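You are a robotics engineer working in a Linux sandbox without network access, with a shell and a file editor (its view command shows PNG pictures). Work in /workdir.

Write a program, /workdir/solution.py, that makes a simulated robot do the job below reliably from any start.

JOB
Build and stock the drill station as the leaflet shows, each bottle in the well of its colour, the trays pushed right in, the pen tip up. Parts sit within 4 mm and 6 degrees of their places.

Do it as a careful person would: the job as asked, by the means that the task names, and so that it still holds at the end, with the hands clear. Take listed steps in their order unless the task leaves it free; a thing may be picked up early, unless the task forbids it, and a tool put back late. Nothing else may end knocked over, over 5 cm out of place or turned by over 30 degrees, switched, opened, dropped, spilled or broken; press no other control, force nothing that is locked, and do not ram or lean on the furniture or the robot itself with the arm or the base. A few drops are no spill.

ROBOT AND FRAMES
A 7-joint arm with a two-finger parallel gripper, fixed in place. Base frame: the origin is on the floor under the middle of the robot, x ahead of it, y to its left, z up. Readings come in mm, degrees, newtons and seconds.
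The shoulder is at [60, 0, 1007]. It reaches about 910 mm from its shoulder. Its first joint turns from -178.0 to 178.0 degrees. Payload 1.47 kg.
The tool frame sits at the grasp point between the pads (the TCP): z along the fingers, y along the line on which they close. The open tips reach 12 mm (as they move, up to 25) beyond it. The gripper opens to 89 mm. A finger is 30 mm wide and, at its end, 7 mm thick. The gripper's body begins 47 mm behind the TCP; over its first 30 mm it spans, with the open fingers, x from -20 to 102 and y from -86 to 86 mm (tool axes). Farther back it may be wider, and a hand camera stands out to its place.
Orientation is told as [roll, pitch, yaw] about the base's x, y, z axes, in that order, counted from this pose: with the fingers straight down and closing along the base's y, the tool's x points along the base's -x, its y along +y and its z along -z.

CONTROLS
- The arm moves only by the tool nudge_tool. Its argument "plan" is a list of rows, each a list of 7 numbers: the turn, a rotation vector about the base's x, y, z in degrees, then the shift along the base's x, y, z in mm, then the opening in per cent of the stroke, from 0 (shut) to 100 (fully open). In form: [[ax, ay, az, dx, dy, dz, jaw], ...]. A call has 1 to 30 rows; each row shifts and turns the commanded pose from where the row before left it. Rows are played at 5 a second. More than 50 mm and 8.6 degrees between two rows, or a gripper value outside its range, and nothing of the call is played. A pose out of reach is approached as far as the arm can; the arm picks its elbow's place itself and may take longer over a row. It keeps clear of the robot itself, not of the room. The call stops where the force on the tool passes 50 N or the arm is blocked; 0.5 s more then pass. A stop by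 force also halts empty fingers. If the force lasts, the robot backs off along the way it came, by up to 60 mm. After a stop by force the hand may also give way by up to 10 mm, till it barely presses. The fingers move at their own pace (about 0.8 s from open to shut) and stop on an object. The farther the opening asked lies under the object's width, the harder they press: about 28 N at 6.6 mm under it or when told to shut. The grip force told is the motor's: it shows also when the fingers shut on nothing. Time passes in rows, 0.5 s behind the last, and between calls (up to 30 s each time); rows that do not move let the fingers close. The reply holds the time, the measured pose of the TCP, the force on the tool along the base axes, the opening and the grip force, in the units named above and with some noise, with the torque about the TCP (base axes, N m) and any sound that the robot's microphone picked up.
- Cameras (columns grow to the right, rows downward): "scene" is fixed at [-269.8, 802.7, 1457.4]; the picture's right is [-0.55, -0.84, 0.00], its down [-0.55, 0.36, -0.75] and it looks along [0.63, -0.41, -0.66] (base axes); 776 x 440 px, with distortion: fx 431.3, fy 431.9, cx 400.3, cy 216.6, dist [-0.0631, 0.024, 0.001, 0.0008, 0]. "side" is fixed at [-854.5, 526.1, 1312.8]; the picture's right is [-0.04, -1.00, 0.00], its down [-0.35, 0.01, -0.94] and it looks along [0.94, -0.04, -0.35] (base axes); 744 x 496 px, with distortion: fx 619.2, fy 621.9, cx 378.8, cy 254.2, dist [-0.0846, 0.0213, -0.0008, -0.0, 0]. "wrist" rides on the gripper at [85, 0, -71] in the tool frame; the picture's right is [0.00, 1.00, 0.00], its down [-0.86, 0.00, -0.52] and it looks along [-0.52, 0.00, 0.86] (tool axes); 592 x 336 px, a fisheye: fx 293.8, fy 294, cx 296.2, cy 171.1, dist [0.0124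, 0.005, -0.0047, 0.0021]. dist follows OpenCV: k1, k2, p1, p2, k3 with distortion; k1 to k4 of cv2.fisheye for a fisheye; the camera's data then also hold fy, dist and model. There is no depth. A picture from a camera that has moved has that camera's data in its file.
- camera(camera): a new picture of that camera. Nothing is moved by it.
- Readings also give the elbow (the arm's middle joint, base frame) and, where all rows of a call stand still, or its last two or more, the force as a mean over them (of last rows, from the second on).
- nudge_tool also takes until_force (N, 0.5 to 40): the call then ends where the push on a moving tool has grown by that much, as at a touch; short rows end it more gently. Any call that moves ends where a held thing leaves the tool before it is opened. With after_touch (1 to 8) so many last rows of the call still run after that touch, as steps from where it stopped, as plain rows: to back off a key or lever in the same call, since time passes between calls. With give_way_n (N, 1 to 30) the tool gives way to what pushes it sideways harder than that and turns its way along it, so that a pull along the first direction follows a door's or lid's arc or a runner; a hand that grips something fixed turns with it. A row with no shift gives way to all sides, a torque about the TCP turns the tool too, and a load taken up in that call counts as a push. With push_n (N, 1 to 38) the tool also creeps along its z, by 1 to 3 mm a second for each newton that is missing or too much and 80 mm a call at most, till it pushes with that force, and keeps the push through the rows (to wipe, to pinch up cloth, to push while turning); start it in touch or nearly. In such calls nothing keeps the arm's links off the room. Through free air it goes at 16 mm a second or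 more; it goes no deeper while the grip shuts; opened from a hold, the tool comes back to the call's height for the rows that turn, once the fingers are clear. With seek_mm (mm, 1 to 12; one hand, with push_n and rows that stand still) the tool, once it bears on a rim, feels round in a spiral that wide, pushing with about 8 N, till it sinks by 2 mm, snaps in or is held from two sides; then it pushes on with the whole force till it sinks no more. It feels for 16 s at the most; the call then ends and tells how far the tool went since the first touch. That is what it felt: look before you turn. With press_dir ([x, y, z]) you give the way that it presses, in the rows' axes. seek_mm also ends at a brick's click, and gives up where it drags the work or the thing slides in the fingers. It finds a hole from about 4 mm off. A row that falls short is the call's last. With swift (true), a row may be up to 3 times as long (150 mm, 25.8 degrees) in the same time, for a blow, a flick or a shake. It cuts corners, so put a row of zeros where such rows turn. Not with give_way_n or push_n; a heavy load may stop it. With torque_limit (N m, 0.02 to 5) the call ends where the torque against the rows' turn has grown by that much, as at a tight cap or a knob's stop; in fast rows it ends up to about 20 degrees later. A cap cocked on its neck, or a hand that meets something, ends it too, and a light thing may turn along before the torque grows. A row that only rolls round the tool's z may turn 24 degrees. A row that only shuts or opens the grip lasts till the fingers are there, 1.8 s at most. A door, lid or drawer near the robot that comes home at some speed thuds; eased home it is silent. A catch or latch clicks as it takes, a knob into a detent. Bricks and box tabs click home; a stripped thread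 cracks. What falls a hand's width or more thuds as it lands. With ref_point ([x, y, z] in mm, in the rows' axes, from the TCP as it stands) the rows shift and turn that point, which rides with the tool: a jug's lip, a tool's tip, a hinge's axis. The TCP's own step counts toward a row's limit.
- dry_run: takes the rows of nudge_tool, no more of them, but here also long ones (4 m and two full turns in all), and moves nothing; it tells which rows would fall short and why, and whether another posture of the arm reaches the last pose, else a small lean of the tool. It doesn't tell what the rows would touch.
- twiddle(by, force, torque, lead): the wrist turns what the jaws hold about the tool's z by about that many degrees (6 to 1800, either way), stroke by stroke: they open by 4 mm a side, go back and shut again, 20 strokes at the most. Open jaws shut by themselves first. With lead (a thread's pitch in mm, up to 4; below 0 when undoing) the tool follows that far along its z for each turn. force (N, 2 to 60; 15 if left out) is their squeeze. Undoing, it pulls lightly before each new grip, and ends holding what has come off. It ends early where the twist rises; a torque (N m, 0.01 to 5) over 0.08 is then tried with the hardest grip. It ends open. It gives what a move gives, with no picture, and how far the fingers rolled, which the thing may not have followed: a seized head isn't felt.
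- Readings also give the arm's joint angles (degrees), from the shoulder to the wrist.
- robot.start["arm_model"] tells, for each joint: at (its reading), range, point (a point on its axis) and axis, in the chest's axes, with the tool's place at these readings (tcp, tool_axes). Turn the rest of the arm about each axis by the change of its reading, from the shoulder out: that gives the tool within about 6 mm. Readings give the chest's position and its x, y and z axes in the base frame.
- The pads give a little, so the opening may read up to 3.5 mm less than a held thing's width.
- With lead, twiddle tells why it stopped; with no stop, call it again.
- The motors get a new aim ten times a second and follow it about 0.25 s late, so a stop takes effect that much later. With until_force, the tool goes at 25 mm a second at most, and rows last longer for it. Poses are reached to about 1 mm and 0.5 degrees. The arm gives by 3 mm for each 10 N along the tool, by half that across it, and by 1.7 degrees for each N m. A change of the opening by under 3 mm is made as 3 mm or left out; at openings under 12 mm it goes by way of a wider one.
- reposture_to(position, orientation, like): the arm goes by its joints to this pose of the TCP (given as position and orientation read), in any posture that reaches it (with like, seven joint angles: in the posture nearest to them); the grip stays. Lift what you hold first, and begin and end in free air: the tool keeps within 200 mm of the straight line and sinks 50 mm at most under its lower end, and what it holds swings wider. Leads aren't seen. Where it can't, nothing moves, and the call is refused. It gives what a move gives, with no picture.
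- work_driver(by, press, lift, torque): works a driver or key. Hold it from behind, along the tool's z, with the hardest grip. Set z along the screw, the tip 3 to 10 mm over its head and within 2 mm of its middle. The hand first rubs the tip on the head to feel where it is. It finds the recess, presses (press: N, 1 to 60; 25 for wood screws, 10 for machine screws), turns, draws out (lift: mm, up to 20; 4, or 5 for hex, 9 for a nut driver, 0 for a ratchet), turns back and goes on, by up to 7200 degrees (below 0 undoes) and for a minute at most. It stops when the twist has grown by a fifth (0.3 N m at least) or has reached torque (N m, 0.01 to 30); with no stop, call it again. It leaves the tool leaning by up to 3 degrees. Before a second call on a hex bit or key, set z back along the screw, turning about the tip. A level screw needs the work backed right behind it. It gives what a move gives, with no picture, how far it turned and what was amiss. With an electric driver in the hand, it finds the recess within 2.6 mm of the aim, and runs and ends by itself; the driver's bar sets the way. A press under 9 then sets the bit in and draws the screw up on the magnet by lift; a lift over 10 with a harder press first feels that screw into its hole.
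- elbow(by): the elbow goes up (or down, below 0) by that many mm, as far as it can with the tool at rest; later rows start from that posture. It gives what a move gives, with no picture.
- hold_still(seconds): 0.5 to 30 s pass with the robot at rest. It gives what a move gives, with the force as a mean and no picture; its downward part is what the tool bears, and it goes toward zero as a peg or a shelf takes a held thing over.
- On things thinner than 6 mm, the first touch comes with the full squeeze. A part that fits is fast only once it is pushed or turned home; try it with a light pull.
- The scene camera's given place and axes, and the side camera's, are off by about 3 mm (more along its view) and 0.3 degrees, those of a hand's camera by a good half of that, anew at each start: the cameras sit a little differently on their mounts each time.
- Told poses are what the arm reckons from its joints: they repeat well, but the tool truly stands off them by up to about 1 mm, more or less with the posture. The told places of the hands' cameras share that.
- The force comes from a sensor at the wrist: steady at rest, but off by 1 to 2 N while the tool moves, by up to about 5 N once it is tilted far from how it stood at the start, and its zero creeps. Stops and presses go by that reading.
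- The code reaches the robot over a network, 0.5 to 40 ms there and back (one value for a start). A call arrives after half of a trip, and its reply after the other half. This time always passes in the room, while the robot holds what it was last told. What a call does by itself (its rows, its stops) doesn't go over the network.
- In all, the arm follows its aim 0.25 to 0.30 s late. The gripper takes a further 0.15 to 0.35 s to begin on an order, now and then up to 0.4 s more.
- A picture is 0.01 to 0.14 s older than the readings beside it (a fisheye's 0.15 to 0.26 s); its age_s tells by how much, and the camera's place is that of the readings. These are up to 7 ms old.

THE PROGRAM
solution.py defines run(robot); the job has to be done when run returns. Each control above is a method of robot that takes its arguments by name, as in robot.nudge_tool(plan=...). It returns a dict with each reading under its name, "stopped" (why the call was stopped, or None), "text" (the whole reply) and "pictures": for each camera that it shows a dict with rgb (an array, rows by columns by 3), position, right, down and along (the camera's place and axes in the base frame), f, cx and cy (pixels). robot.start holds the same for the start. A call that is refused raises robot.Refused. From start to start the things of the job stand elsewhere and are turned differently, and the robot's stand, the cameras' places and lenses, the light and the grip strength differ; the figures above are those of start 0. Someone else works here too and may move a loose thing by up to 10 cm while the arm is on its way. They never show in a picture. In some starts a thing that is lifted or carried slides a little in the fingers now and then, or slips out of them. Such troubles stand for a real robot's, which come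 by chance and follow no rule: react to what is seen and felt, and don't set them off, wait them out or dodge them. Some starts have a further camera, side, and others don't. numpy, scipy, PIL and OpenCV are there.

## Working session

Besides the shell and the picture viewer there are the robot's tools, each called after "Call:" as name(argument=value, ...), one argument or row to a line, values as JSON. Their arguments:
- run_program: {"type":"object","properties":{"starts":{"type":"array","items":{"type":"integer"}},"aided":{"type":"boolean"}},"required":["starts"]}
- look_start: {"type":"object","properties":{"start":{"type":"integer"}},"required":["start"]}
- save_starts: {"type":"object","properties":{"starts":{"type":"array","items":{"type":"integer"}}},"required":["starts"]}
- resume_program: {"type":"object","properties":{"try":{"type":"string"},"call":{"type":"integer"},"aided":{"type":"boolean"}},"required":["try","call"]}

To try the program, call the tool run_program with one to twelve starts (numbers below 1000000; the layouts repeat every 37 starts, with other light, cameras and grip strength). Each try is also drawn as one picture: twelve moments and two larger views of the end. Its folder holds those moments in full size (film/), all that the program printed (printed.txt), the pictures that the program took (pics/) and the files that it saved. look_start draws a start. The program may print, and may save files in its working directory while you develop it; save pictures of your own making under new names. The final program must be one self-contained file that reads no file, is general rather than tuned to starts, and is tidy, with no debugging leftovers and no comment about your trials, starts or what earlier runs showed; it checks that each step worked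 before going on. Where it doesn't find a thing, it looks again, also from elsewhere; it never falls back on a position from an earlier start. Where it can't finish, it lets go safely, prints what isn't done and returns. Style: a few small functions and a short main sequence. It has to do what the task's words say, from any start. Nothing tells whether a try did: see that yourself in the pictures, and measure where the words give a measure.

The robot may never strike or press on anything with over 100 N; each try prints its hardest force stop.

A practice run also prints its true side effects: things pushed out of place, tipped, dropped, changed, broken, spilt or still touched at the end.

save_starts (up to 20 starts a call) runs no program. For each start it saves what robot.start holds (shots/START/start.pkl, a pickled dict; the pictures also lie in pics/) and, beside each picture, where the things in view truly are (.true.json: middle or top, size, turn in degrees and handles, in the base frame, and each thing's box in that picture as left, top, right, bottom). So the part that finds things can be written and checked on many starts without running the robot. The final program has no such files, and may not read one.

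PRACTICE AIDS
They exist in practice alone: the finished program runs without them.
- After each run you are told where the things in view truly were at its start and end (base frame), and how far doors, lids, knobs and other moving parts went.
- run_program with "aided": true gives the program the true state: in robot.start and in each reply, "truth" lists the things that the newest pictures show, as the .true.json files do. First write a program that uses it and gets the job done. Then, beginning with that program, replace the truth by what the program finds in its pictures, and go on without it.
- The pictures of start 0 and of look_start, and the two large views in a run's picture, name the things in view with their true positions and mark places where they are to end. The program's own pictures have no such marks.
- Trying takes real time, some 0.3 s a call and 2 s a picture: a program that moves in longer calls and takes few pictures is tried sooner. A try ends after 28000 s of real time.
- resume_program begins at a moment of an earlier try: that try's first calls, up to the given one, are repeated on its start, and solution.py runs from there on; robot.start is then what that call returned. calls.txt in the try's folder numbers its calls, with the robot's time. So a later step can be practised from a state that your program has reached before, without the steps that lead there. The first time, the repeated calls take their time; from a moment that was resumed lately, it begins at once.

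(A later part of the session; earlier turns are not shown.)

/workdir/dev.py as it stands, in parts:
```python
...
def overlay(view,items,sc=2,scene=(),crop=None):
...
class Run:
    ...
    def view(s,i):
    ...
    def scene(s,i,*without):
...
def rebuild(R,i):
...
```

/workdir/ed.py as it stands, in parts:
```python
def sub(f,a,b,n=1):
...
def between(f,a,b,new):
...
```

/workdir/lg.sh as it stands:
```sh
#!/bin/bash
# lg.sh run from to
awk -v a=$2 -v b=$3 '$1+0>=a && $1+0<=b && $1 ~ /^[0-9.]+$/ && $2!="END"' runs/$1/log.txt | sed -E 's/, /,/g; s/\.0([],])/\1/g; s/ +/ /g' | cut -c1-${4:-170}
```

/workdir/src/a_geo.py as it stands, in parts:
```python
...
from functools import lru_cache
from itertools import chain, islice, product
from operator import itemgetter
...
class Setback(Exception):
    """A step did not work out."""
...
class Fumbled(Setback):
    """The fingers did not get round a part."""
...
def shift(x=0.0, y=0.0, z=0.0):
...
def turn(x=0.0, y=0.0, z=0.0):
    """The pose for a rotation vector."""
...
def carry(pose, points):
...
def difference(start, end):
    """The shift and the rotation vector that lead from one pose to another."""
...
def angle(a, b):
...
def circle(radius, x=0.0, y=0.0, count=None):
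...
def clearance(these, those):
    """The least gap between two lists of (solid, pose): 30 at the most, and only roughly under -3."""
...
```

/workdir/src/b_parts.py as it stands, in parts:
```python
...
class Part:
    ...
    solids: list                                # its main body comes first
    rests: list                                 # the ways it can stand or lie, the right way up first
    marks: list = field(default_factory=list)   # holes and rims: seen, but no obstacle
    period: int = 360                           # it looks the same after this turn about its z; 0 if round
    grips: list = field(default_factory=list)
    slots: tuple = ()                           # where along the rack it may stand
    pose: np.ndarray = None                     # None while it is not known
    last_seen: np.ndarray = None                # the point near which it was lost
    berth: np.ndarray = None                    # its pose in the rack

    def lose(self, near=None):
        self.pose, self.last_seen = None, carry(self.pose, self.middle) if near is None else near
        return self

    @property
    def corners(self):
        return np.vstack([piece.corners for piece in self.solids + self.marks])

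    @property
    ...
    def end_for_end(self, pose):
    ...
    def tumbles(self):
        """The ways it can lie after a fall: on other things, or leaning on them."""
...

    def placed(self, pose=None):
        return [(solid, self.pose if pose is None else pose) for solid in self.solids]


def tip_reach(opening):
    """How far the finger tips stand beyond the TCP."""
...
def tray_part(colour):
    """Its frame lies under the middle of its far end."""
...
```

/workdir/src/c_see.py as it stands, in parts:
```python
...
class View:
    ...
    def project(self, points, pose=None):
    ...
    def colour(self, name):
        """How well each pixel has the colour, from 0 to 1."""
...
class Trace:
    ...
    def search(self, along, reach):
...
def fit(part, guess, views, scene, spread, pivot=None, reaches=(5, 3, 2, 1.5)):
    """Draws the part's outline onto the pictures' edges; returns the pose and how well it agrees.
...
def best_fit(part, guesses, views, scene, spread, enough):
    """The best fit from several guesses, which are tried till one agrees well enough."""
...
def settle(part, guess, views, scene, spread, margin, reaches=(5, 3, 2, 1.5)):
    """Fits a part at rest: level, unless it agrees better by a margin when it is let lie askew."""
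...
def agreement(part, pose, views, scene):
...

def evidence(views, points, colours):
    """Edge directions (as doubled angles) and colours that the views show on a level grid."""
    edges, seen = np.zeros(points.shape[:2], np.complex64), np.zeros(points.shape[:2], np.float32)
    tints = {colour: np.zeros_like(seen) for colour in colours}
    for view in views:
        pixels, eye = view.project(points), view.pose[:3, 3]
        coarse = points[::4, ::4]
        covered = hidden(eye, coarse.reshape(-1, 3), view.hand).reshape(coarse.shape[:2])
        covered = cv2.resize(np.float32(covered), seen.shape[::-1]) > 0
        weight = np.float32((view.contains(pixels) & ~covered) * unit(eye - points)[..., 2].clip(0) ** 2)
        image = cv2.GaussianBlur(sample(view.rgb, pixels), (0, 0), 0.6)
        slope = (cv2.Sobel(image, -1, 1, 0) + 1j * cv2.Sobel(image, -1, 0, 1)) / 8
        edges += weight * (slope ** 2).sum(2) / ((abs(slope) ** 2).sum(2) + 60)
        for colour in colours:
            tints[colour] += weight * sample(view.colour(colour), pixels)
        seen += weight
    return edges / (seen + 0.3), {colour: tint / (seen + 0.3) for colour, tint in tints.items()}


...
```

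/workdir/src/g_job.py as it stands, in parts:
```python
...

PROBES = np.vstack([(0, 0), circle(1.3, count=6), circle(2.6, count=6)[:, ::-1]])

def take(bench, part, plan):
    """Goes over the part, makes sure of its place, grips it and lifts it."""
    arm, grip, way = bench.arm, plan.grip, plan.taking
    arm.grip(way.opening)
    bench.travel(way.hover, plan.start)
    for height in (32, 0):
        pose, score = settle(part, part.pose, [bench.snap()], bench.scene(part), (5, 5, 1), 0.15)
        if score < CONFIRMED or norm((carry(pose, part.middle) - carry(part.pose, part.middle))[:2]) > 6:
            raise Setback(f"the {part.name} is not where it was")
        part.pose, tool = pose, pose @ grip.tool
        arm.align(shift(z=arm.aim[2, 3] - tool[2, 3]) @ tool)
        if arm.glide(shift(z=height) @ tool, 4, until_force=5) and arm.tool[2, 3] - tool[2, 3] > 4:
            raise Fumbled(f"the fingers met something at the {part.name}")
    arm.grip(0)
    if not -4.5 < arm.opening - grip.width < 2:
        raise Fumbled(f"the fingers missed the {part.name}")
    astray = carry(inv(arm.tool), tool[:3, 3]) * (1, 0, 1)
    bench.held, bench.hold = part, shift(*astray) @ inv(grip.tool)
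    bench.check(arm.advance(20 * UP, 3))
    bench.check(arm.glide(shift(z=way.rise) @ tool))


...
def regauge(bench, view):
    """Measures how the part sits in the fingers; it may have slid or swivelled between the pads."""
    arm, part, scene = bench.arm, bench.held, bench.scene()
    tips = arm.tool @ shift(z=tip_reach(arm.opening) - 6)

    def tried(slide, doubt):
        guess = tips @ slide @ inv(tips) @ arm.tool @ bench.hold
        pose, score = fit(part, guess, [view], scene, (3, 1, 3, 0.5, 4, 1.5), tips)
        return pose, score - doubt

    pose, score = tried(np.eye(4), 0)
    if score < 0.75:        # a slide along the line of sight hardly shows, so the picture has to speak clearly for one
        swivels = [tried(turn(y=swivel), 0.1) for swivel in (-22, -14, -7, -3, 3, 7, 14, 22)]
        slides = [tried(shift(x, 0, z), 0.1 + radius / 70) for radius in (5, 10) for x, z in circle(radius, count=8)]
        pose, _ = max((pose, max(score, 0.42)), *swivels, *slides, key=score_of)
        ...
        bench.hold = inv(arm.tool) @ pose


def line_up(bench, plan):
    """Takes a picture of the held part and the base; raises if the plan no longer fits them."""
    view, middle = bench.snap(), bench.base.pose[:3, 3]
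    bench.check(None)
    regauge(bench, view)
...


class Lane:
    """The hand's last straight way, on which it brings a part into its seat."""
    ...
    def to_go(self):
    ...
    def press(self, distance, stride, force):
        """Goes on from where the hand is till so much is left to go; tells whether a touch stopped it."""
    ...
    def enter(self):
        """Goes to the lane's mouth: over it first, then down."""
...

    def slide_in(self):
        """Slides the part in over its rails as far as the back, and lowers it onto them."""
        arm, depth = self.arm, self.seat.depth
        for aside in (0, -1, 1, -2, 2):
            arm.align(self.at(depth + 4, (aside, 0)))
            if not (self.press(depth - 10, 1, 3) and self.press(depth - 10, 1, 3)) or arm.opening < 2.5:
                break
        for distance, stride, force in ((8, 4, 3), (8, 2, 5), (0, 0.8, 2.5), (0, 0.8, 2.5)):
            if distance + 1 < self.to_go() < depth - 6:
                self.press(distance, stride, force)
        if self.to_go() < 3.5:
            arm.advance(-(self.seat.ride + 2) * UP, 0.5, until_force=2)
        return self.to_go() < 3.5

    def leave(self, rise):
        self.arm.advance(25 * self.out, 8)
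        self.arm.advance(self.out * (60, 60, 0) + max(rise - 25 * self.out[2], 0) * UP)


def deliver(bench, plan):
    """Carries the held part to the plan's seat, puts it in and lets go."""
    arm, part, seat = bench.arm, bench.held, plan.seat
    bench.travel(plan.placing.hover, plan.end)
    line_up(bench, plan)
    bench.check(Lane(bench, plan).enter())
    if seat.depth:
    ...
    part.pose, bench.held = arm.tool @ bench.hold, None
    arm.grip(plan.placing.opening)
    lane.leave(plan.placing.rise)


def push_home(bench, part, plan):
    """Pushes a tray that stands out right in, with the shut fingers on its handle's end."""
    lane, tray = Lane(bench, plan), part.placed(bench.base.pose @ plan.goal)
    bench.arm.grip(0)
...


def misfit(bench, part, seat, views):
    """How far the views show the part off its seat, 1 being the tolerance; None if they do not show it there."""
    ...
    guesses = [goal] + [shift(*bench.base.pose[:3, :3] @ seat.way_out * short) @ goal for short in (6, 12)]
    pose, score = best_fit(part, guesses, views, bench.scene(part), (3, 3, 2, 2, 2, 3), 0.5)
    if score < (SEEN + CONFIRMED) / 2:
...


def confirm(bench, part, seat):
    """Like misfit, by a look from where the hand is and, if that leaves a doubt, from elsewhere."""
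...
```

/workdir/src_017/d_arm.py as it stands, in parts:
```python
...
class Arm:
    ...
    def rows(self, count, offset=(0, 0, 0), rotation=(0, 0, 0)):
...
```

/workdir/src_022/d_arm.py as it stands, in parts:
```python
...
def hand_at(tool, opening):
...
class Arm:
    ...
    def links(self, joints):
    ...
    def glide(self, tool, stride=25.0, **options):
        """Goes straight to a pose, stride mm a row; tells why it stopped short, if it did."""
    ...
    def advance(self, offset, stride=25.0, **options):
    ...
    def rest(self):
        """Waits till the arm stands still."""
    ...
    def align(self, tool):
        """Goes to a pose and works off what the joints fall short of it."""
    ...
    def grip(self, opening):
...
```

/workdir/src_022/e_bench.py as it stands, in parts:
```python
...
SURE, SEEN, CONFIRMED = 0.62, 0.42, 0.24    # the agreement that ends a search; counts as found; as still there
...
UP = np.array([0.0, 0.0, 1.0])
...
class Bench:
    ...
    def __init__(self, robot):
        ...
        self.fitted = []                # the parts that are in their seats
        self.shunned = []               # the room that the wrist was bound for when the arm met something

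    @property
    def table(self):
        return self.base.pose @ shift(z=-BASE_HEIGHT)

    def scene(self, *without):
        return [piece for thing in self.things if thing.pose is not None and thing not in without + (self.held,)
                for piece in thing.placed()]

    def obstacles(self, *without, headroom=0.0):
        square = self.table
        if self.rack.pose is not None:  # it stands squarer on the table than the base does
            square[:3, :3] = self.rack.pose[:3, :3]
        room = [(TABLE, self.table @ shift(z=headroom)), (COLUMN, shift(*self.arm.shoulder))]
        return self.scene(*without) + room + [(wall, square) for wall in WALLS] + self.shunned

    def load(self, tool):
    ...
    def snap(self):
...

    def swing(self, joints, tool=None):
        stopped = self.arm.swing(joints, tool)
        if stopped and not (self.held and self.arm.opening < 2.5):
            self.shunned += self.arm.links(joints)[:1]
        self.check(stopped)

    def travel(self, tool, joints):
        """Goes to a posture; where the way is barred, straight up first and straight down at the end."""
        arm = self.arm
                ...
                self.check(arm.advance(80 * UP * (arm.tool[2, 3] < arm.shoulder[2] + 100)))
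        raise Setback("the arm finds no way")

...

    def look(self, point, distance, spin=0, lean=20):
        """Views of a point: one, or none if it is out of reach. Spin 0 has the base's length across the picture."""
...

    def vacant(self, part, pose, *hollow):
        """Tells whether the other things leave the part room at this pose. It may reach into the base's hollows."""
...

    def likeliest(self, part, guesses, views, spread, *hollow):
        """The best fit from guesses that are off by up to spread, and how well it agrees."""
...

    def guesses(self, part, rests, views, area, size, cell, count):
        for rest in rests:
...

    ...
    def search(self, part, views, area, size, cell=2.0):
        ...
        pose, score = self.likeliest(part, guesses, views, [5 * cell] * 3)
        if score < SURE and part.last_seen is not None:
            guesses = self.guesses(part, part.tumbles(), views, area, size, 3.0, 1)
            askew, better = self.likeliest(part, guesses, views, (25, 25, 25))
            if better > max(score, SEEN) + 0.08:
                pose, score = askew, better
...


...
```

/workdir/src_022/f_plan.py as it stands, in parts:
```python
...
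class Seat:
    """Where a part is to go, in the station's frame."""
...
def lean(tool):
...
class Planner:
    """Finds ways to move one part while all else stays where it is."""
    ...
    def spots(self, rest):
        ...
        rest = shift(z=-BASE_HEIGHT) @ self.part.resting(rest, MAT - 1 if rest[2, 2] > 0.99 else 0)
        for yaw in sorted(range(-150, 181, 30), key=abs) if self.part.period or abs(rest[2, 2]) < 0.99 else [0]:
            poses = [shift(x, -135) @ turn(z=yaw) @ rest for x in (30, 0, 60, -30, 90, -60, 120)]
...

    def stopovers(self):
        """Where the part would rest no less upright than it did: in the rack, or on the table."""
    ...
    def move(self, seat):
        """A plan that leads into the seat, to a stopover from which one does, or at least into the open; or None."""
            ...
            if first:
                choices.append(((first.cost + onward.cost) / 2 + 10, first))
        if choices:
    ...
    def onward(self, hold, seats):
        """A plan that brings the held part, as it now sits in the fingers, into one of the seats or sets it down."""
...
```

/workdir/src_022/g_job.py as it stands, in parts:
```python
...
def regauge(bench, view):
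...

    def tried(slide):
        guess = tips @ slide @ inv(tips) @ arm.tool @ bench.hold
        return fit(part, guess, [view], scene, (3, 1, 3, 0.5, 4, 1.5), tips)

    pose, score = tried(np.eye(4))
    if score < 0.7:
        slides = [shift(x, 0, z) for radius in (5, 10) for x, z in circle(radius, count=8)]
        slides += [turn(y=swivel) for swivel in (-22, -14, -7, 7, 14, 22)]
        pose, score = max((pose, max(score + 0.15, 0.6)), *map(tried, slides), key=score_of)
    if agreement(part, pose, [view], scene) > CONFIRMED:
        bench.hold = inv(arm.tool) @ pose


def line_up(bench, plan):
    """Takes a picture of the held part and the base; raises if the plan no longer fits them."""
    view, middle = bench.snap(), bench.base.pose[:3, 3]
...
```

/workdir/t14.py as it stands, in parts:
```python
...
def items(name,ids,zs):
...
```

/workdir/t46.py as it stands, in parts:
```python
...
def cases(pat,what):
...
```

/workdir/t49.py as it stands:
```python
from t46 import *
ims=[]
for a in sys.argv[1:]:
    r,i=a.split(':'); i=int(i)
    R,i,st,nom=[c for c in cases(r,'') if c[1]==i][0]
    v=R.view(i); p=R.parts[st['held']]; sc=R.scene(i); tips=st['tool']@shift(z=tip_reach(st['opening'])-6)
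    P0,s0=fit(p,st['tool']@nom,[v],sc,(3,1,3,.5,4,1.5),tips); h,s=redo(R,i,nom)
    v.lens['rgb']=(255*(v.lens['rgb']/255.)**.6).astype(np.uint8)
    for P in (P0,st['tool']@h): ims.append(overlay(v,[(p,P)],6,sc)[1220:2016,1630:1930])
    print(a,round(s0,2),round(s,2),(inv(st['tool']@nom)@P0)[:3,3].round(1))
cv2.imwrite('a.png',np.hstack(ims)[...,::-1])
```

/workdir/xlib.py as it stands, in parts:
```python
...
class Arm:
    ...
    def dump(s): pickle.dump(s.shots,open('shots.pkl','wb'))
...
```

```bash
cd /workdir && ./lg.sh 022_start28 993 1002 190; ./lg.sh 022_start28 1203 1250 170 | grep -v track_base; grep -n "nudge" runs/022_start28/calls.txt | awk '$2>1000 && $2<1003'; ./lg.sh 022_start4 1282 1292 190
```

```text
 997.6 glide [152.7,-134.5,39.5] err [-0.1,0.2,-0] [-0.1,-0,-0] F [0.1,0.7,-0.1] w 29.6 J15,40 5 
 998.4 fit take yellow tray pic 116 score 0.57 d [-0.4,0,-0.4] [-0,-0,-0.2]
 999.2 glide [152.7,-134.6,39.8] err [0.2,0.2,0.3] [-0,-0.1,0.1] F [0.2,0.5,0] w 29.6 J15,40 
1001.6 glide [152.2,-135,12.4] err [-0.3,-0.2,5.3] [-0.1,-0,0.1] F [-0.4,1,1.3] w 29.6 J16,39 5 STOP 9
1001.6 SETBACK the fingers met something at the yellow tray
1207.2 glide [135.2,-145.9,39.1] err [0.5,-0.2,-0.4] [-0.1,-0,0.3] F [0.1,0.8,-0.3] w 30.0 J17,40 5 
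1208.0 fit take yellow tray pic 142 score 0.57 d [-0.6,-0,-0.8] [0,-0,0.2]
1208.8 glide [135.3,-145.8,39.4] err [1.2,-0.3,-0.1] [-0.1,-0,0.1] F [0.2,0.8,-0.3] w 30.0 J17,40 
1211.9 glide [133.8,-145.4,7] err [-0.3,0.2,0.2] [-0.1,-0,0.1] F [0,0.8,-0.2] w 30.0 J18,39 5 
1213.2 grip 0 -> 14.0 28.3 F [-0.1,0.8,0.2]
1215.2 glide [134.4,-145.4,27.7] err [0.4,0.2,0.9] [0.2,-0,-0] F [0,0.6,-0.9] w 14.0 J17,40 
1216.3 glide [133.6,-145.3,91.1] err [-0.5,0.2,0.3] [0.2,-0,-0] F [0.3,1,-0.4] w 14.0 J15,43 
1217.3 swing [133.8,-145.5,121.5] err [] [] F [0.4,0.8,-0.4] w 14.0 J[12,-3,1,134,14,59,44] dJ 0 
1220.0 swing [0.2,-185.8,186.3] err [] [] F [0.8,0.2,-0.4] w 14.0 J[10,-51,23,161,29,56,143] dJ 1 
1220.9 swing [0,-186.2,156.3] err [0,-0.2,-0.1] [-0.2,0,0.2] F [0.2,0.8,-0.5] w 14.0 J[12,-48,24,165,30,50,143] dJ 1 
1221.6 fit tried yellow tray pic 143 score 0.61 d [0.4,0.3,0.6] [-0.5,-0,0.1]
1221.6 fit tried yellow tray pic 143 score 0.73 d [0,0.5,0.5] [0.2,0,-0]
1221.6 fit tried yellow tray pic 143 score 0.77 d [-0,-0.3,1.2] [0.8,0,-0]
1221.6 SETBACK the yellow tray has shifted in the fingers
1223.1 glide [0.8,-186.1,168.3] err [0.2,0.1,0.4] [-0.2,0.1,0.2] F [0.5,0.4,-0.3] w 14.0 J29,143 
1223.1 ONWARD final [0,42,52] lean 14
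1223.9 swing [-0.2,-193.5,161.8] err [-0.3,0,0.2] [0.2,-0.2,-0.2] F [0.5,0.6,-0.1] w 14.0 J[12,-51,24,165,30,52,144] dJ 1 
1224.7 fit tried yellow tray pic 144 score 0.56 d [0.1,-0.2,-1.7] [-1.5,0,-0]
1224.7 fit tried yellow tray pic 144 score 0.77 d [0.1,1,0.6] [-2.2,-0,0]
1224.7 SETBACK the yellow tray has shifted in the fingers
1226.0 glide [-0.3,-193.1,168.3] err [-0.4,-0,0.4] [0.2,-0.2,-0.2] F [0.6,0.4,-0.4] w 14.0 J29,143 
1226.0 ONWARD final [0,42,52] lean 23
1227.0 swing [-0.3,-197.3,157.6] err [-0.3,0.4,0.1] [-0.1,-0.2,0.1] F [0.9,0.4,-0.4] w 14.0 J[12,-61,25,173,41,49,136] dJ 1 
1227.8 fit tried yellow tray pic 145 score 0.68 d [0,-0,0.1] [-0.1,-0,0]
1227.8 fit tried yellow tray pic 145 score 0.75 d [0,-0.1,0.6] [0.1,-0,0]
1229.1 glide [-0.5,-197.7,157.6] err [-0.5,-0,0.1] [-0.2,-0.2,0] F [0.7,0.5,-0.3] w 14.0 J40,136 
1233.6 glide [1.3,-195.8,86.3] err [1.3,1.9,1] [-0.3,-0.1,-0.1] F [0.6,0.3,-0.2] w 14.0 J-22,175 6 
1234.5 fit tried yellow tray pic 146 score 0.69 d [-0.2,0.3,0.2] [-0.5,0,0]
1234.5 fit tried yellow tray pic 146 score 0.79 d [-0.1,0.9,2.1] [0.4,0,0]
1236.0 glide [0.6,-193.4,85.3] err [0.5,0.8,0.8] [-0.3,0.1,0.2] F [0.8,0.1,-0.5] w 14.0 J-22,175 
1241.3 glide [1.3,-181.1,84.4] err [1.2,1.4,-0.1] [-0.3,0.1,0.2] F [0.7,0.2,-0.3] w 14.0 J4,160 3 
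1244.8 glide [1.2,-132.3,83.8] err [1.1,-30.7,-0.7] [-0.4,0.2,0.1] F [0.4,0.4,-2.6] w 14.0 J11,157 3 STOP 15
1246.4 glide [1.9,-127.9,84] err [0.6,-27.8,0.2] [0.1,0,-0] F [0.8,0.3,-2.5] w 14.0 J12,157 5 STOP 5
1247.6 glide [1.6,-126.5,83.9] err [-0.3,-34.3,-0.1] [-0.1,-0,0] F [0.1,-0.1,-2.4] w 14.0 J12,157 2.5 STOP 4
1248.8 glide [1.3,-126.2,83.8] err [-0.3,-34,-0.1] [-0.1,-0,0] F [-0.1,-0.1,-2.6] w 14.0 J12,157 2.5 STOP 4
1248.8 INSERT slide_in False to go 34.0 took 14
725:725 1001.6 s nudge_tool
726:726 1002.8 s nudge_tool
1282.3 fit take yellow tray pic 114 score 0.80 d [0.1,-0.6,0.1] [-0,-0,0.2]
1283.1 glide [169.7,-174.4,92] err [0.9,-0.3,-0.3] [0,0.1,-0.1] F [0.6,0,1.3] w 30.0 J46,44 
1287.7 glide [168.7,-174.1,40.3] err [-0.1,-0.1,-0] [0,0.2,-0] F [0.7,-0.2,1.5] w 30.0 J50,38 5 
1288.5 fit take yellow tray pic 115 score 0.76 d [-0.5,0,-0.2] [-0,-0,0.2]
1289.3 glide [168.8,-174.2,40.5] err [0.4,-0.3,0.2] [0,0.1,-0.2] F [0.6,-0.1,1.4] w 30.0 J50,38 
1291.7 glide [168.8,-173.3,13.7] err [0.4,0.6,5.6] [0,0.1,-0.2] F [0.6,-0.6,2.1] w 30.0 J53,34 5 STOP 9
1291.7 SETBACK the fingers met something at the yellow tray
```

```bash
cd /workdir && python t49.py 022_start28:143 022_start28:144
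```

```text
022_start28:143 0.66 0.66 [0.2 0.7 0.9]
022_start28:144 0.49 0.67 [ 0.1  0.2 -2.7]
```

View /workdir/a.png

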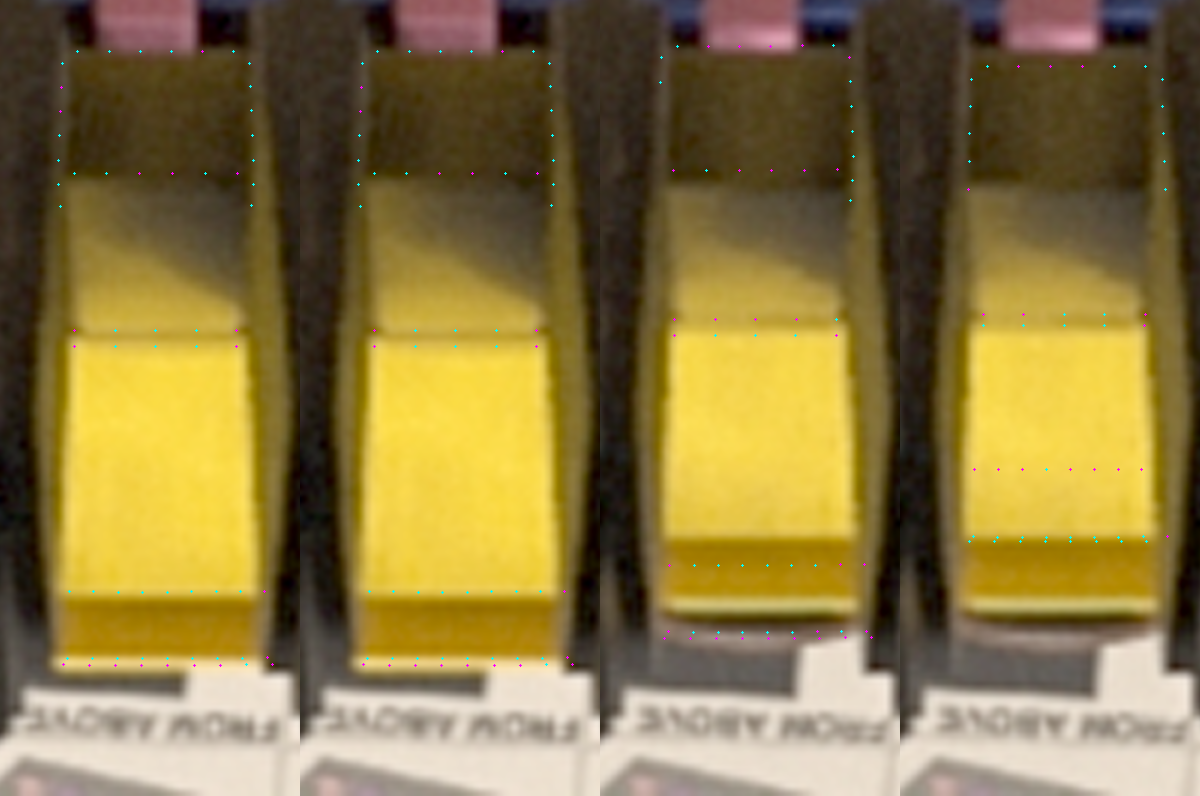

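```bash
cd /workdir && cat > t51.py <<'E'
from t46 import *
from multiprocessing import Pool
import dev
C=[c for p in ('022_*','021_*') for c in cases(p,'tray') if c[2]['opening']<20 and inv(c[3])[1,0]<0]
V=[]
for R,i,st,nom in C:
    v=R.view(i); sc=R.scene(i); tips=st['tool']@shift(z=tip_reach(st['opening'])-6); p=R.parts[st['held']]
    P,s=fit(p,st['tool']@nom,[v],sc,(3,1,3,.5,4,1.5),tips)
    if s>.55 and norm((inv(st['tool']@nom)@P)[:3,3])<2.6: V.append((v,st['held'],P,tips,sc,R.d[-11:],i))
V=V[::2]; print(len(V))
def spill(view,part,pose):
    mask=np.zeros(view.rgb.shape[:2],np.uint8)
    def draw(L):
        m=mask.copy()
        for solid,at in L: cv2.fillConvexPoly(m,cv2.convexHull(np.int32(view.project(carry(at,solid.probes))+.5)),1)
        return m
    own=draw(part.placed(pose)); k=np.ones((3,3),np.uint8)
    ring=(cv2.dilate(own,k,iterations=7)>cv2.dilate(own|draw(view.hand),k,iterations=2))
    ring&=cv2.dilate(draw(view.hand),k,iterations=6)==0
    return view.colour(part.solids[0].colour)[ring].mean() if ring.any() else 0
def one(a):
    k,(pi,pf)=a; v,n,P,tips,sc,d,i=V[k]; p=tray_part(n.split()[0]); p.marks[0].plain=pi; p.marks[1].plain=pf; out=[]
    for sw in (0,-4,4,-8):
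        G=tips@turn(y=sw)@inv(tips)@P; rows=[]
        for sl in [np.eye(4)]+[turn(y=s) for s in (-14,-10,-7,-3.5,3.5,7,10,14)]+[shift(x,0,z) for r in (5,10) for x,z in circle(r,count=8)]:
            Q,s=fit(p,tips@sl@inv(tips)@G,[v],sc,(3,1,3,.5,4,1.5),tips,reaches=(5,2.5,1.5))
            o,r=difference(tips,Q@inv(G)@tips); e=(inv(P)@Q)[:3,3]
            rows.append((s,norm(o),norm(r),spill(v,p,Q),e[1],e[2]))
        out.append(rows)
    return out
if __name__=='__main__':
  res={}
  with Pool(2) as pool:
    for w in ((1,1),(.4,1.2)):
        res[w]=np.array(pool.map(one,[(k,w) for k in range(len(V))]))
  pickle.dump(res,open('reg.pkl','wb'))
E
time OMP_NUM_THREADS=1 python t51.py; cat > t52.py <<'E'
import pickle,numpy as np
res=pickle.load(open('reg.pkl','rb'))
for w,A in res.items():
  for base,ka,ko,ks in ((.1,0,1/70,0),(.04,.01,1/70,0),(.04,.005,1/50,0),(.04,.005,1/50,.2),(.04,.005,1/50,.4),(.0,.005,1/50,.4),(.0,.003,1/50,.7)):
    m=A[...,0]-ka*A[...,2]-ko*A[...,1]-ks*A[...,3]; m[:,:,1:]-=base
    j=m.argmax(2); e=np.take_along_axis(A,j[...,None,None],2)[:,:,0]
    print(w,base,ka,round(ko,3),ks,'bad z',(abs(e[...,5])>2.5).sum(0),'bad y',(abs(e[...,4])>3).sum(0),'of',len(A))
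E
python t52.py
```

```text
40
(1, 1) 0.1 0 0.014 0 bad z [ 0 13 29  6] bad y [0 2 0 0] of 40
(1, 1) 0.04 0.01 0.014 0 bad z [ 0  6 24  7] bad y [1 2 1 1] of 40
(1, 1) 0.04 0.005 0.02 0 bad z [ 1  5 20  3] bad y [0 0 1 0] of 40
(1, 1) 0.04 0.005 0.02 0.2 bad z [0 4 4 4] bad y [0 1 1 0] of 40
(1, 1) 0.04 0.005 0.02 0.4 bad z [2 4 4 4] bad y [0 1 1 0] of 40
(1, 1) 0.0 0.005 0.02 0.4 bad z [3 1 2 2] bad y [1 1 1 0] of 40
(1, 1) 0.0 0.003 0.02 0.7 bad z [4 2 3 2] bad y [1 1 1 0] of 40
(0.4, 1.2) 0.1 0 0.014 0 bad z [ 2 24 25 16] bad y [0 0 1 0] of 40
(0.4, 1.2) 0.04 0.01 0.014 0 bad z [ 1 16 21 22] bad y [1 0 1 2] of 40
(0.4, 1.2) 0.04 0.005 0.02 0 bad z [ 3 13 18 14] bad y [0 0 1 0] of 40
(0.4, 1.2) 0.04 0.005 0.02 0.2 bad z [ 3 13 11 15] bad y [1 0 1 0] of 40
(0.4, 1.2) 0.04 0.005 0.02 0.4 bad z [ 3 14 12 17] bad y [1 0 1 1] of 40
(0.4, 1.2) 0.0 0.005 0.02 0.4 bad z [ 4  7 10 12] bad y [1 1 1 1] of 40
(0.4, 1.2) 0.0 0.003 0.02 0.7 bad z [ 6  8 12 11] bad y [1 1 1 1] of 40
real	1m9.325s
user	2m4.834s
sys	0m0.465s
```

```bash
cd /workdir && python - <<'E'
from ed import *
# --- seeing
sub('c_see.py','''def evidence(views, points, colours):''','''def silhouette(view, solids, grow):
    mask = np.zeros(view.rgb.shape[:2], np.uint8)
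    for solid, pose in solids:
        cv2.fillConvexPoly(mask, cv2.convexHull(np.int32(view.project(carry(pose, solid.probes)).round())), 1)
    return cv2.dilate(mask, None, iterations=grow) > 0


def overspill(part, pose, view):
    """How much of the part's colour shows just outside its outline, from 0 to 1."""
    solids, colour = part.placed(pose), part.solids[0].colour
    fringe = silhouette(view, solids, 7) & ~silhouette(view, solids, 2) & ~silhouette(view, view.hand, 6)
    return view.colour(colour)[fringe].mean() if colour and fringe.any() else 0.0


def evidence(views, points, colours):''')
between('g_job.py','    def tried(slide, doubt):','def line_up','''    def tried(slide):
        pose, score = fit(part, tips @ slide @ inv(tips) @ expected, [view], scene, (3, 1, 3, 0.5, 4, 1.5), tips)
        offset, rotation = difference(tips, pose @ inv(expected) @ tips)
        return pose, score - norm(offset) / 50 - norm(rotation) / 200 - 0.3 * overspill(part, pose, view)

    pose, merit = tried(np.eye(4))
    if merit < 0.75:
        slides = [turn(y=sign * swivel) for swivel in (3.5, 7, 10, 14, 22) for sign in (-1, 1)]
        slides += [shift(x, 0, z) for radius in (5, 10) for x, z in circle(radius, count=8)]
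        pose, _ = max((pose, max(merit + 0.03, 0.25)), *map(tried, slides), key=score_of)
    if agreement(part, pose, [view], scene) > CONFIRMED:
        bench.hold = inv(arm.tool) @ pose


''')
sub('g_job.py','''    tips = arm.tool @ shift(z=tip_reach(arm.opening) - 6)
''','''    tips, expected = arm.tool @ shift(z=tip_reach(arm.opening) - 6), arm.tool @ bench.hold
''')
# --- taking
between('g_job.py','    for height in (32, 0):','    arm.grip(0)\n    if not -4.5','''    for height in (32, 6):
        pose, score = settle(part, part.pose, [bench.snap()], bench.scene(part), (5, 5, 1), 0.15)
        if score < CONFIRMED or norm((carry(pose, part.middle) - carry(part.pose, part.middle))[:2]) > 6:
            part.mirages.append(carry(part.pose, part.middle))
            raise Setback(f"the {part.name} is not where it was")
        part.pose, tool = pose, pose @ grip.tool
        arm.align(shift(z=arm.aim[2, 3] - tool[2, 3]) @ tool)
        if arm.glide(shift(z=height) @ tool, 4, until_force=5):
            raise Fumbled(f"the fingers met something at the {part.name}")
    if arm.glide(tool, 1, until_force=3) and arm.tool[2, 3] - tool[2, 3] > 4:
        raise Fumbled(f"the fingers met something at the {part.name}")
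''')
sub('b_parts.py','''    berth: np.ndarray = None                    # its pose in the rack
''','''    berth: np.ndarray = None                    # its pose in the rack
    mirages: list = field(default_factory=list)     # points where a close look did not bear it out
''')
sub('b_parts.py','''    def placed(self, pose=None):''','''    def jolts(self):
        """The ways it can stand after falling back on the rack."""
        tilts = np.vstack([(0, 0), circle(11, count=4), circle(24, count=4)])
        return [self.berth @ shift(z=z) @ turn(*tilt) for z in (6, 14) for tilt in tilts if self.berth is not None]

    def placed(self, pose=None):''')
# --- bench
between('e_bench.py','    def swing(self, joints, tool=None):','    def travel','''    def swing(self, joints, tool=None):
        stopped = self.arm.swing(joints, tool)
        self.check_load(stopped)
        if stopped:
            self.shunned += self.arm.links(joints)[:1]
        self.check(stopped)

''')
between('e_bench.py','''        raise Setback("the arm finds no way")''','    def look(','''        self.shunned = []
        raise Setback("the arm finds no way")

    def check_load(self, stopped=None):
        if self.held and stopped:
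            self.arm.grip(0)            # fingers that have lost their load take a moment to shut
        if self.held and self.arm.opening < 2.5:
            raise Setback(f"the {self.held.name} slipped out of the fingers")

    def check(self, stopped):
        """Raises if the load is gone or a move in free air was stopped."""
        self.check_load(stopped)
        if stopped:
            raise Setback(f"a move was stopped: {stopped}")

''')
sub('g_job.py','bench.check(None)','bench.check_load()',3)
between('e_bench.py','    def likeliest(','    def guesses(','''    def credit(self, part, pose, views):
        """The most that a lost part's agreement counts for: it has to show twice, and to be possible."""
        local, middle = inv(self.base.pose) @ pose, carry(pose, part.middle)
        socketed = local[2, 2] > 0.97 and any(norm(local[:2, 3] - mark.centre[:2]) < 8 for mark in self.base.marks)
        if not socketed and clearance(part.placed(pose), self.base.placed()) < -4:
            return 0.0
        if sum(norm(middle - mirage) < 15 for mirage in part.mirages) > 1:
            return 0.0
        return sorted(agreement(part, pose, [view], self.scene(part)) for view in views)[-2:][0] + 0.2

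    def likeliest(self, part, guesses, views, spread, *hollow):
        """The best fit from guesses that are off by up to spread, and how well it agrees."""
        scene, reaches = self.scene(part), (5, 3, 2, 1.5) if spread[0] < 25 else (10, 6, 4, 2)
        found = [settle(part, guess, views, scene, spread, 0.04, reaches) for guess in guesses]
        found += [settle(part, part.end_for_end(pose), views, scene, spread, 0.04, reaches)
                  for pose, _ in sorted(found, key=score_of)[-2:]]
        found = [(pose, score if part.last_seen is None else min(score, self.credit(part, pose, views)))
                 for pose, score in found if score > SEEN and self.vacant(part, pose, *hollow)]
        return max(found + [(None, 0)], key=score_of)

''')
sub('e_bench.py','''        if score < SURE and part.last_seen is not None:
            guesses = self.guesses(part, part.tumbles(), views, area, size, 3.0, 1)
            askew, better = self.likeliest(part, guesses, views, (25, 25, 25))
''','''        if score < SURE and part.last_seen is not None and len(views) > 1:
            guesses = self.guesses(part, part.tumbles(), views, area, size, 3.0, 1)
            askew, better = max(self.likeliest(part, guesses, views, (25, 25, 25)),
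                                self.likeliest(part, part.jolts(), views, (25, 25, 25), self.rack), key=score_of)
''')
# --- parking
between('f_plan.py','''        for yaw in sorted(range(-150, 181, 30)''','    def stopovers','''        yaws = sorted(range(-150, 181, 30), key=abs) if self.part.period or abs(rest[2, 2]) < 0.99 else [0]
        for y, yaw in product((-108, -135), yaws):
            poses = [shift(x, y) @ turn(z=yaw) @ rest for x in (30, 0, 60, -30, 90, -60, 120)]
            rooms = [clearance(self.part.placed(self.station @ pose), self.scene) // 5 for pose in poses]
            if max(rooms) > 0:
                yield Seat(poses[np.argmax(rooms)], 0, final=False)

''')
sub('f_plan.py','''                choices.append(((first.cost + onward.cost) / 2 + 10, first))''','''                risk = max(-100 - carry(stopover.pose, self.part.middle)[1], 0) / 10     # near the table's edge
                choices.append(((first.cost + onward.cost) / 2 + 10 + risk, first))''')
# --- trays
between('g_job.py','    def slide_in(self):','    def leave(','''    def slide_in(self):
        """Slides the part most of the way in over its rails, and lowers it onto them."""
        arm, depth = self.arm, self.seat.depth
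        for aside in (0, -1, 1, -2, 2):
            arm.align(self.at(depth + 4, (aside, 0)))
            if not (self.press(depth - 10, 1, 3) and self.press(depth - 10, 1, 3)) or arm.opening < 2.5:
                break
        for stride, force in ((4, 3), (2, 5)):
            if 15 < self.to_go() < depth - 6:
                self.press(10, stride, force)
        if self.to_go() < TIPPING:
            arm.advance(-(self.seat.ride + 2) * UP, 0.5, until_force=2)
        return self.to_go() < TIPPING

    def push_home(self, solids):
        """Pushes the part right in, to where these solids are, with the shut fingers on its handle's end."""
        flush = next(distance for distance in count(0, 0.5) if clearance(hand_at(self.at(distance), 0), solids) > 0)
        self.arm.glide(self.at(flush + min(self.to_go(), TIPPING) + 12), 8)
        self.arm.grip(0)
        self.arm.align(self.arm.aim)
        for _ in range(2):
            if self.to_go() > flush + 1:
                self.press(flush, 1.5, 4)

''')
sub('g_job.py','''PROBES = np''','''TIPPING = 30.0      # a tray that stands out less than this lies safely on its rails
PROBES = np''')
sub('g_job.py','''    arm.grip(plan.placing.opening)
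    lane.leave''','''    arm.grip(plan.placing.opening)
    if seat.ride:
        part.pose = bench.base.pose @ plan.goal
        lane.push_home(part.placed())
    lane.leave''')
between('g_job.py','def push_home(bench','def misfit','''def push_again(bench, part, plan):
    """Comes back to a tray that still stands out."""
    lane = Lane(bench, plan)
    bench.arm.grip(0)
    bench.travel(plan.placing.hover, plan.end)
    bench.check(lane.enter())
    lane.push_home(part.placed(bench.base.pose @ plan.goal))
    lane.leave(plan.placing.rise)


''')
sub('g_job.py','''    pose, score = best_fit(part, guesses, views, bench.scene(part), (3, 3, 2, 2, 2, 3), 0.5)''','''    pose, score = best_fit(part, guesses, views, bench.scene(part), (3, 3, 2, 2, 2, 3), 0.7)''')
sub('g_job.py','''        push_home(bench, part, plan)
        off = confirm(bench, part, plan.seat)
''','''        push_again(bench, part, plan)
        off = confirm(bench, part, plan.seat)
        if off is not None and off > 1.3:
            print(f"the {part.name} may not be right in")
            return True
''')
sub('a_geo.py','import chain, islice, product','import chain, count, islice, product')
E
grep -n "count" src/*.py | grep -v "count=" | cut -c1-140
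```

```text
src/a_geo.py:9:from itertools import chain, count, islice, product
src/a_geo.py:86:                count = 1 if norm(b - a) < 5.9 else min(int(3 + norm(b - a) / 4), 40)
src/a_geo.py:87:                for share in (np.arange(count) + 0.5) / count:
src/a_geo.py:122:    count = count or (24 if radius > 8 else 12)
src/a_geo.py:123:    turns = np.arange(count) * 2 * np.pi / count
src/c_see.py:15:        self.tones = 150 * np.log(self.rgb + 50)     # edges in the shade count as much as those in the light
src/d_arm.py:92:        for count in range(40):
src/d_arm.py:97:            relief = np.radians(np.clip(joints, low + 32, high - 32) - joints) * (count < 25)
src/d_arm.py:132:    def nudge(self, count, aim, offset=(0, 0, 0), rotation=(0, 0, 0), **options):
src/d_arm.py:133:        row = [*np.divide(rotation, count).tolist(), *np.divide(offset, count).tolist(), 100 * self.jaw / STROKE]
src/d_arm.py:134:        return self.note(self.robot.nudge_tool(plan=[row] * count, **options), aim)
src/d_arm.py:139:        count = min(int(max(norm(offset) / stride, norm(rotation) / 6)) + 1, 30)
src/d_arm.py:140:        return self.nudge(count, tool, offset, rotation, **options)
src/e_bench.py:3:SURE, SEEN, CONFIRMED = 0.62, 0.42, 0.24    # the agreement that ends a search; counts as found; as still there
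src/e_bench.py:64:            count = int(abs(b - a) @ [0.5, 0.5, 0.3, 0.4, 0.2, 0.2, 0.1]) + 3
src/e_bench.py:65:            return all(room(joints) > margin for joints in np.linspace(a, b, count)[1:])
src/e_bench.py:149:        """The most that a lost part's agreement counts for: it has to show twice, and to be possible."""
src/e_bench.py:168:    def guesses(self, part, rests, views, area, size, cell, count):
src/e_bench.py:171:            yield from islice((pose for pose in poses if self.vacant(part, pose)), count)
src/g_job.py:129:        flush = next(distance for distance in count(0, 0.5) if clearance(hand_at(self.at(distance), 0), solids) > 0)
```

```bash
cd /workdir && python - <<'E'
from ed import *
sub('a_geo.py','import chain, count, islice, product','import chain, islice, product')
sub('g_job.py','''        flush = next(distance for distance in count(0, 0.5) if clearance(hand_at(self.at(distance), 0), solids) > 0)
''','''        flush = next(gap for gap in np.arange(0, 120, 0.5) if clearance(hand_at(self.at(gap), 0), solids) > 0)
''')
sub('g_job.py','(3, 3, 2, 2, 2, 3), 0.7)','(3, 3, 2, 2, 2, 3), 0.7 if seat.ride else 0.5)')
E
cat > t53.py <<'E'
from dev import *
import time
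def loc(b,P): return (inv(b.base.pose)@P)[:3,3].round(1), round(angle(P[:3,2],UP),1)
def redo(run,pics,name,near,size=150):
    R=Run(run); b,N,S=rebuild(R,pics[-1]); p=N[name]; V=[R.view(i) for i in pics]
    for i in range(pics[0]):
        if p.slots and R.S[i]['poses'].get(name) is not None: p.berth=R.S[i]['poses'][name]; break
    p.pose=None; p.last_seen=carry(b.base.pose,np.array(near,float)); t=time.time()
    area=shift(*p.last_seen[:2]-b.table[:2,3])@b.table
    r=b.search(p,V,area,(size,min(size,320)))
    print(run,name,r,r and (loc(b,p.pose),round(agreement(p,p.pose,V,b.scene(p)),2)),'%.0fs'%(time.time()-t),flush=True)
    return b,p,S[name],V
if __name__=='__main__':
    b,p,seat,V=redo('022_start11',[57,58,59],'left side',(210,40,0))
    if p.pose is not None:
        pl=Planner(b,p).move(seat); print(pl and (pl.cost,lean(pl.taking.tool),pl.seat is seat))
        cv2.imwrite('a.png',np.hstack([overlay(v,[(p,p.pose)],2,b.scene(p),40)[:330,:330] if 0 else cv2.resize(overlay(v,[(p,p.pose)],2,b.scene(p),40),(400,400)) for v in V])[...,::-1])
    redo('022_start16',[17,18,19],'red bottle',(30,-135,0))
    redo('022_start16',[12,13,14],'red bottle',(30,-135,0))
    R=Run('022_start6'); b,N,S=rebuild(R,97); print(misfit(b,N['pink tray'],S['pink tray'],[R.view(97)]),loc(b,N['pink tray'].pose))
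E
python t53.py; python t46.py '022_*' '' | awk '!/ 0\.[45][0-9] \[ *-?[01]\./'
```

```text
022_start11 left side False False 62s
022_start16 red bottle False False 6s
022_start16 red bottle True ((array([  29.8, -159.4,   -7.7]), np.float64(90.0)), np.float64(0.52)) 6s
2.1028451175835983 (array([-1. , 33.7, 31.1]), np.float64(0.1))
/022_start0 22 yellow bottle 0.98 [-5.   4.1 -0.2] [ 4.7  4.5 -0.2]
022_start11 48 purple bottle 0.60 [ 0.7  0.5 -0.1] [0.7 0.  0. ]
022_start28 37 orange bottle 0.81 [ 4.3 -0.3 -0.5] [ 0.1 -6.9 -0.1]
022_start28 144 yellow tray 0.60 [ 0.3 -0.6 -6.1] [-3.3 -0.   0.1]
022_start28 145 yellow tray 0.63 [-0.3 -0.8 -7.4] [-4.1  0.  -0. ]
022_start28 146 yellow tray 0.63 [ -0.3  -2.6 -16.1] [-8.2  0.  -0.1]
022_start28 148 yellow tray 0.75 [-0.1 -1.1 -7.1] [-3.9  0.  -0.1]
022_start28 149 yellow tray 0.74 [-0.  -0.6 -7.2] [-3.8 -0.1  0.1]
022_start28 157 yellow tray 0.67 [-0.2 -1.3 -8.7] [-4.3  0.  -0.1]
022_start28 162 teal tray 0.75 [-0.3 -1.7  3.2] [-0.4  0.  -0.1]
/022_start3 28 yellow bottle 0.97 [ 3.5 -5.2  0.1] [-5.7 -3.2 -0.1]
/022_start3 86 blue tray 0.71 [-0.2  3.7  1.7] [ 1.5 -0.   0. ]
/022_start3 90 blue tray 0.73 [ 0.5 -2.6  3.3] [ 0.1  0.  -0. ]
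/022_start4 106 yellow tray 0.60 [-0.7  4.6 -4.2] [-0.7  0.1  0.1]
/022_start4 107 yellow tray 0.63 [-0.6  4.3 -5. ] [-0.9  0.1  0.1]
/022_start6 42 blue bottle 0.60 [-1.1 -0.5 -0.4] [-2.6  1.5 -0. ]
/022_start7 27 yellow bottle 0.69 [-3.5  3.1  0.1] [ 4.6  4.6 -0. ]
/022_start8 96 teal tray 0.96 [-0.  -0.2 -3.6] [-2.1 -0.   0.2]
/022_start8 97 teal tray 0.98 [-0.1 -0.6 -3.7] [-2.2 -0.1  0.2]
/022_start9 52 pink bottle 0.60 [ 0.3 -0.2  0.2] [-0.4 -0.1  0. ]
/022_start9 98 pen 0.78 [4.2 1.2 0.4] [ 1.2 -3.4  0.1]
411 median [-0.03  0.02  0.25  0.02 -0.01 -0.    0.78] p10 [-0.61 -0.6  -0.5  -0.68 -0.58 -0.12  0.61] p90 [0.58 0.63 1.31 0.54 0.33 0.11 0.95]
```

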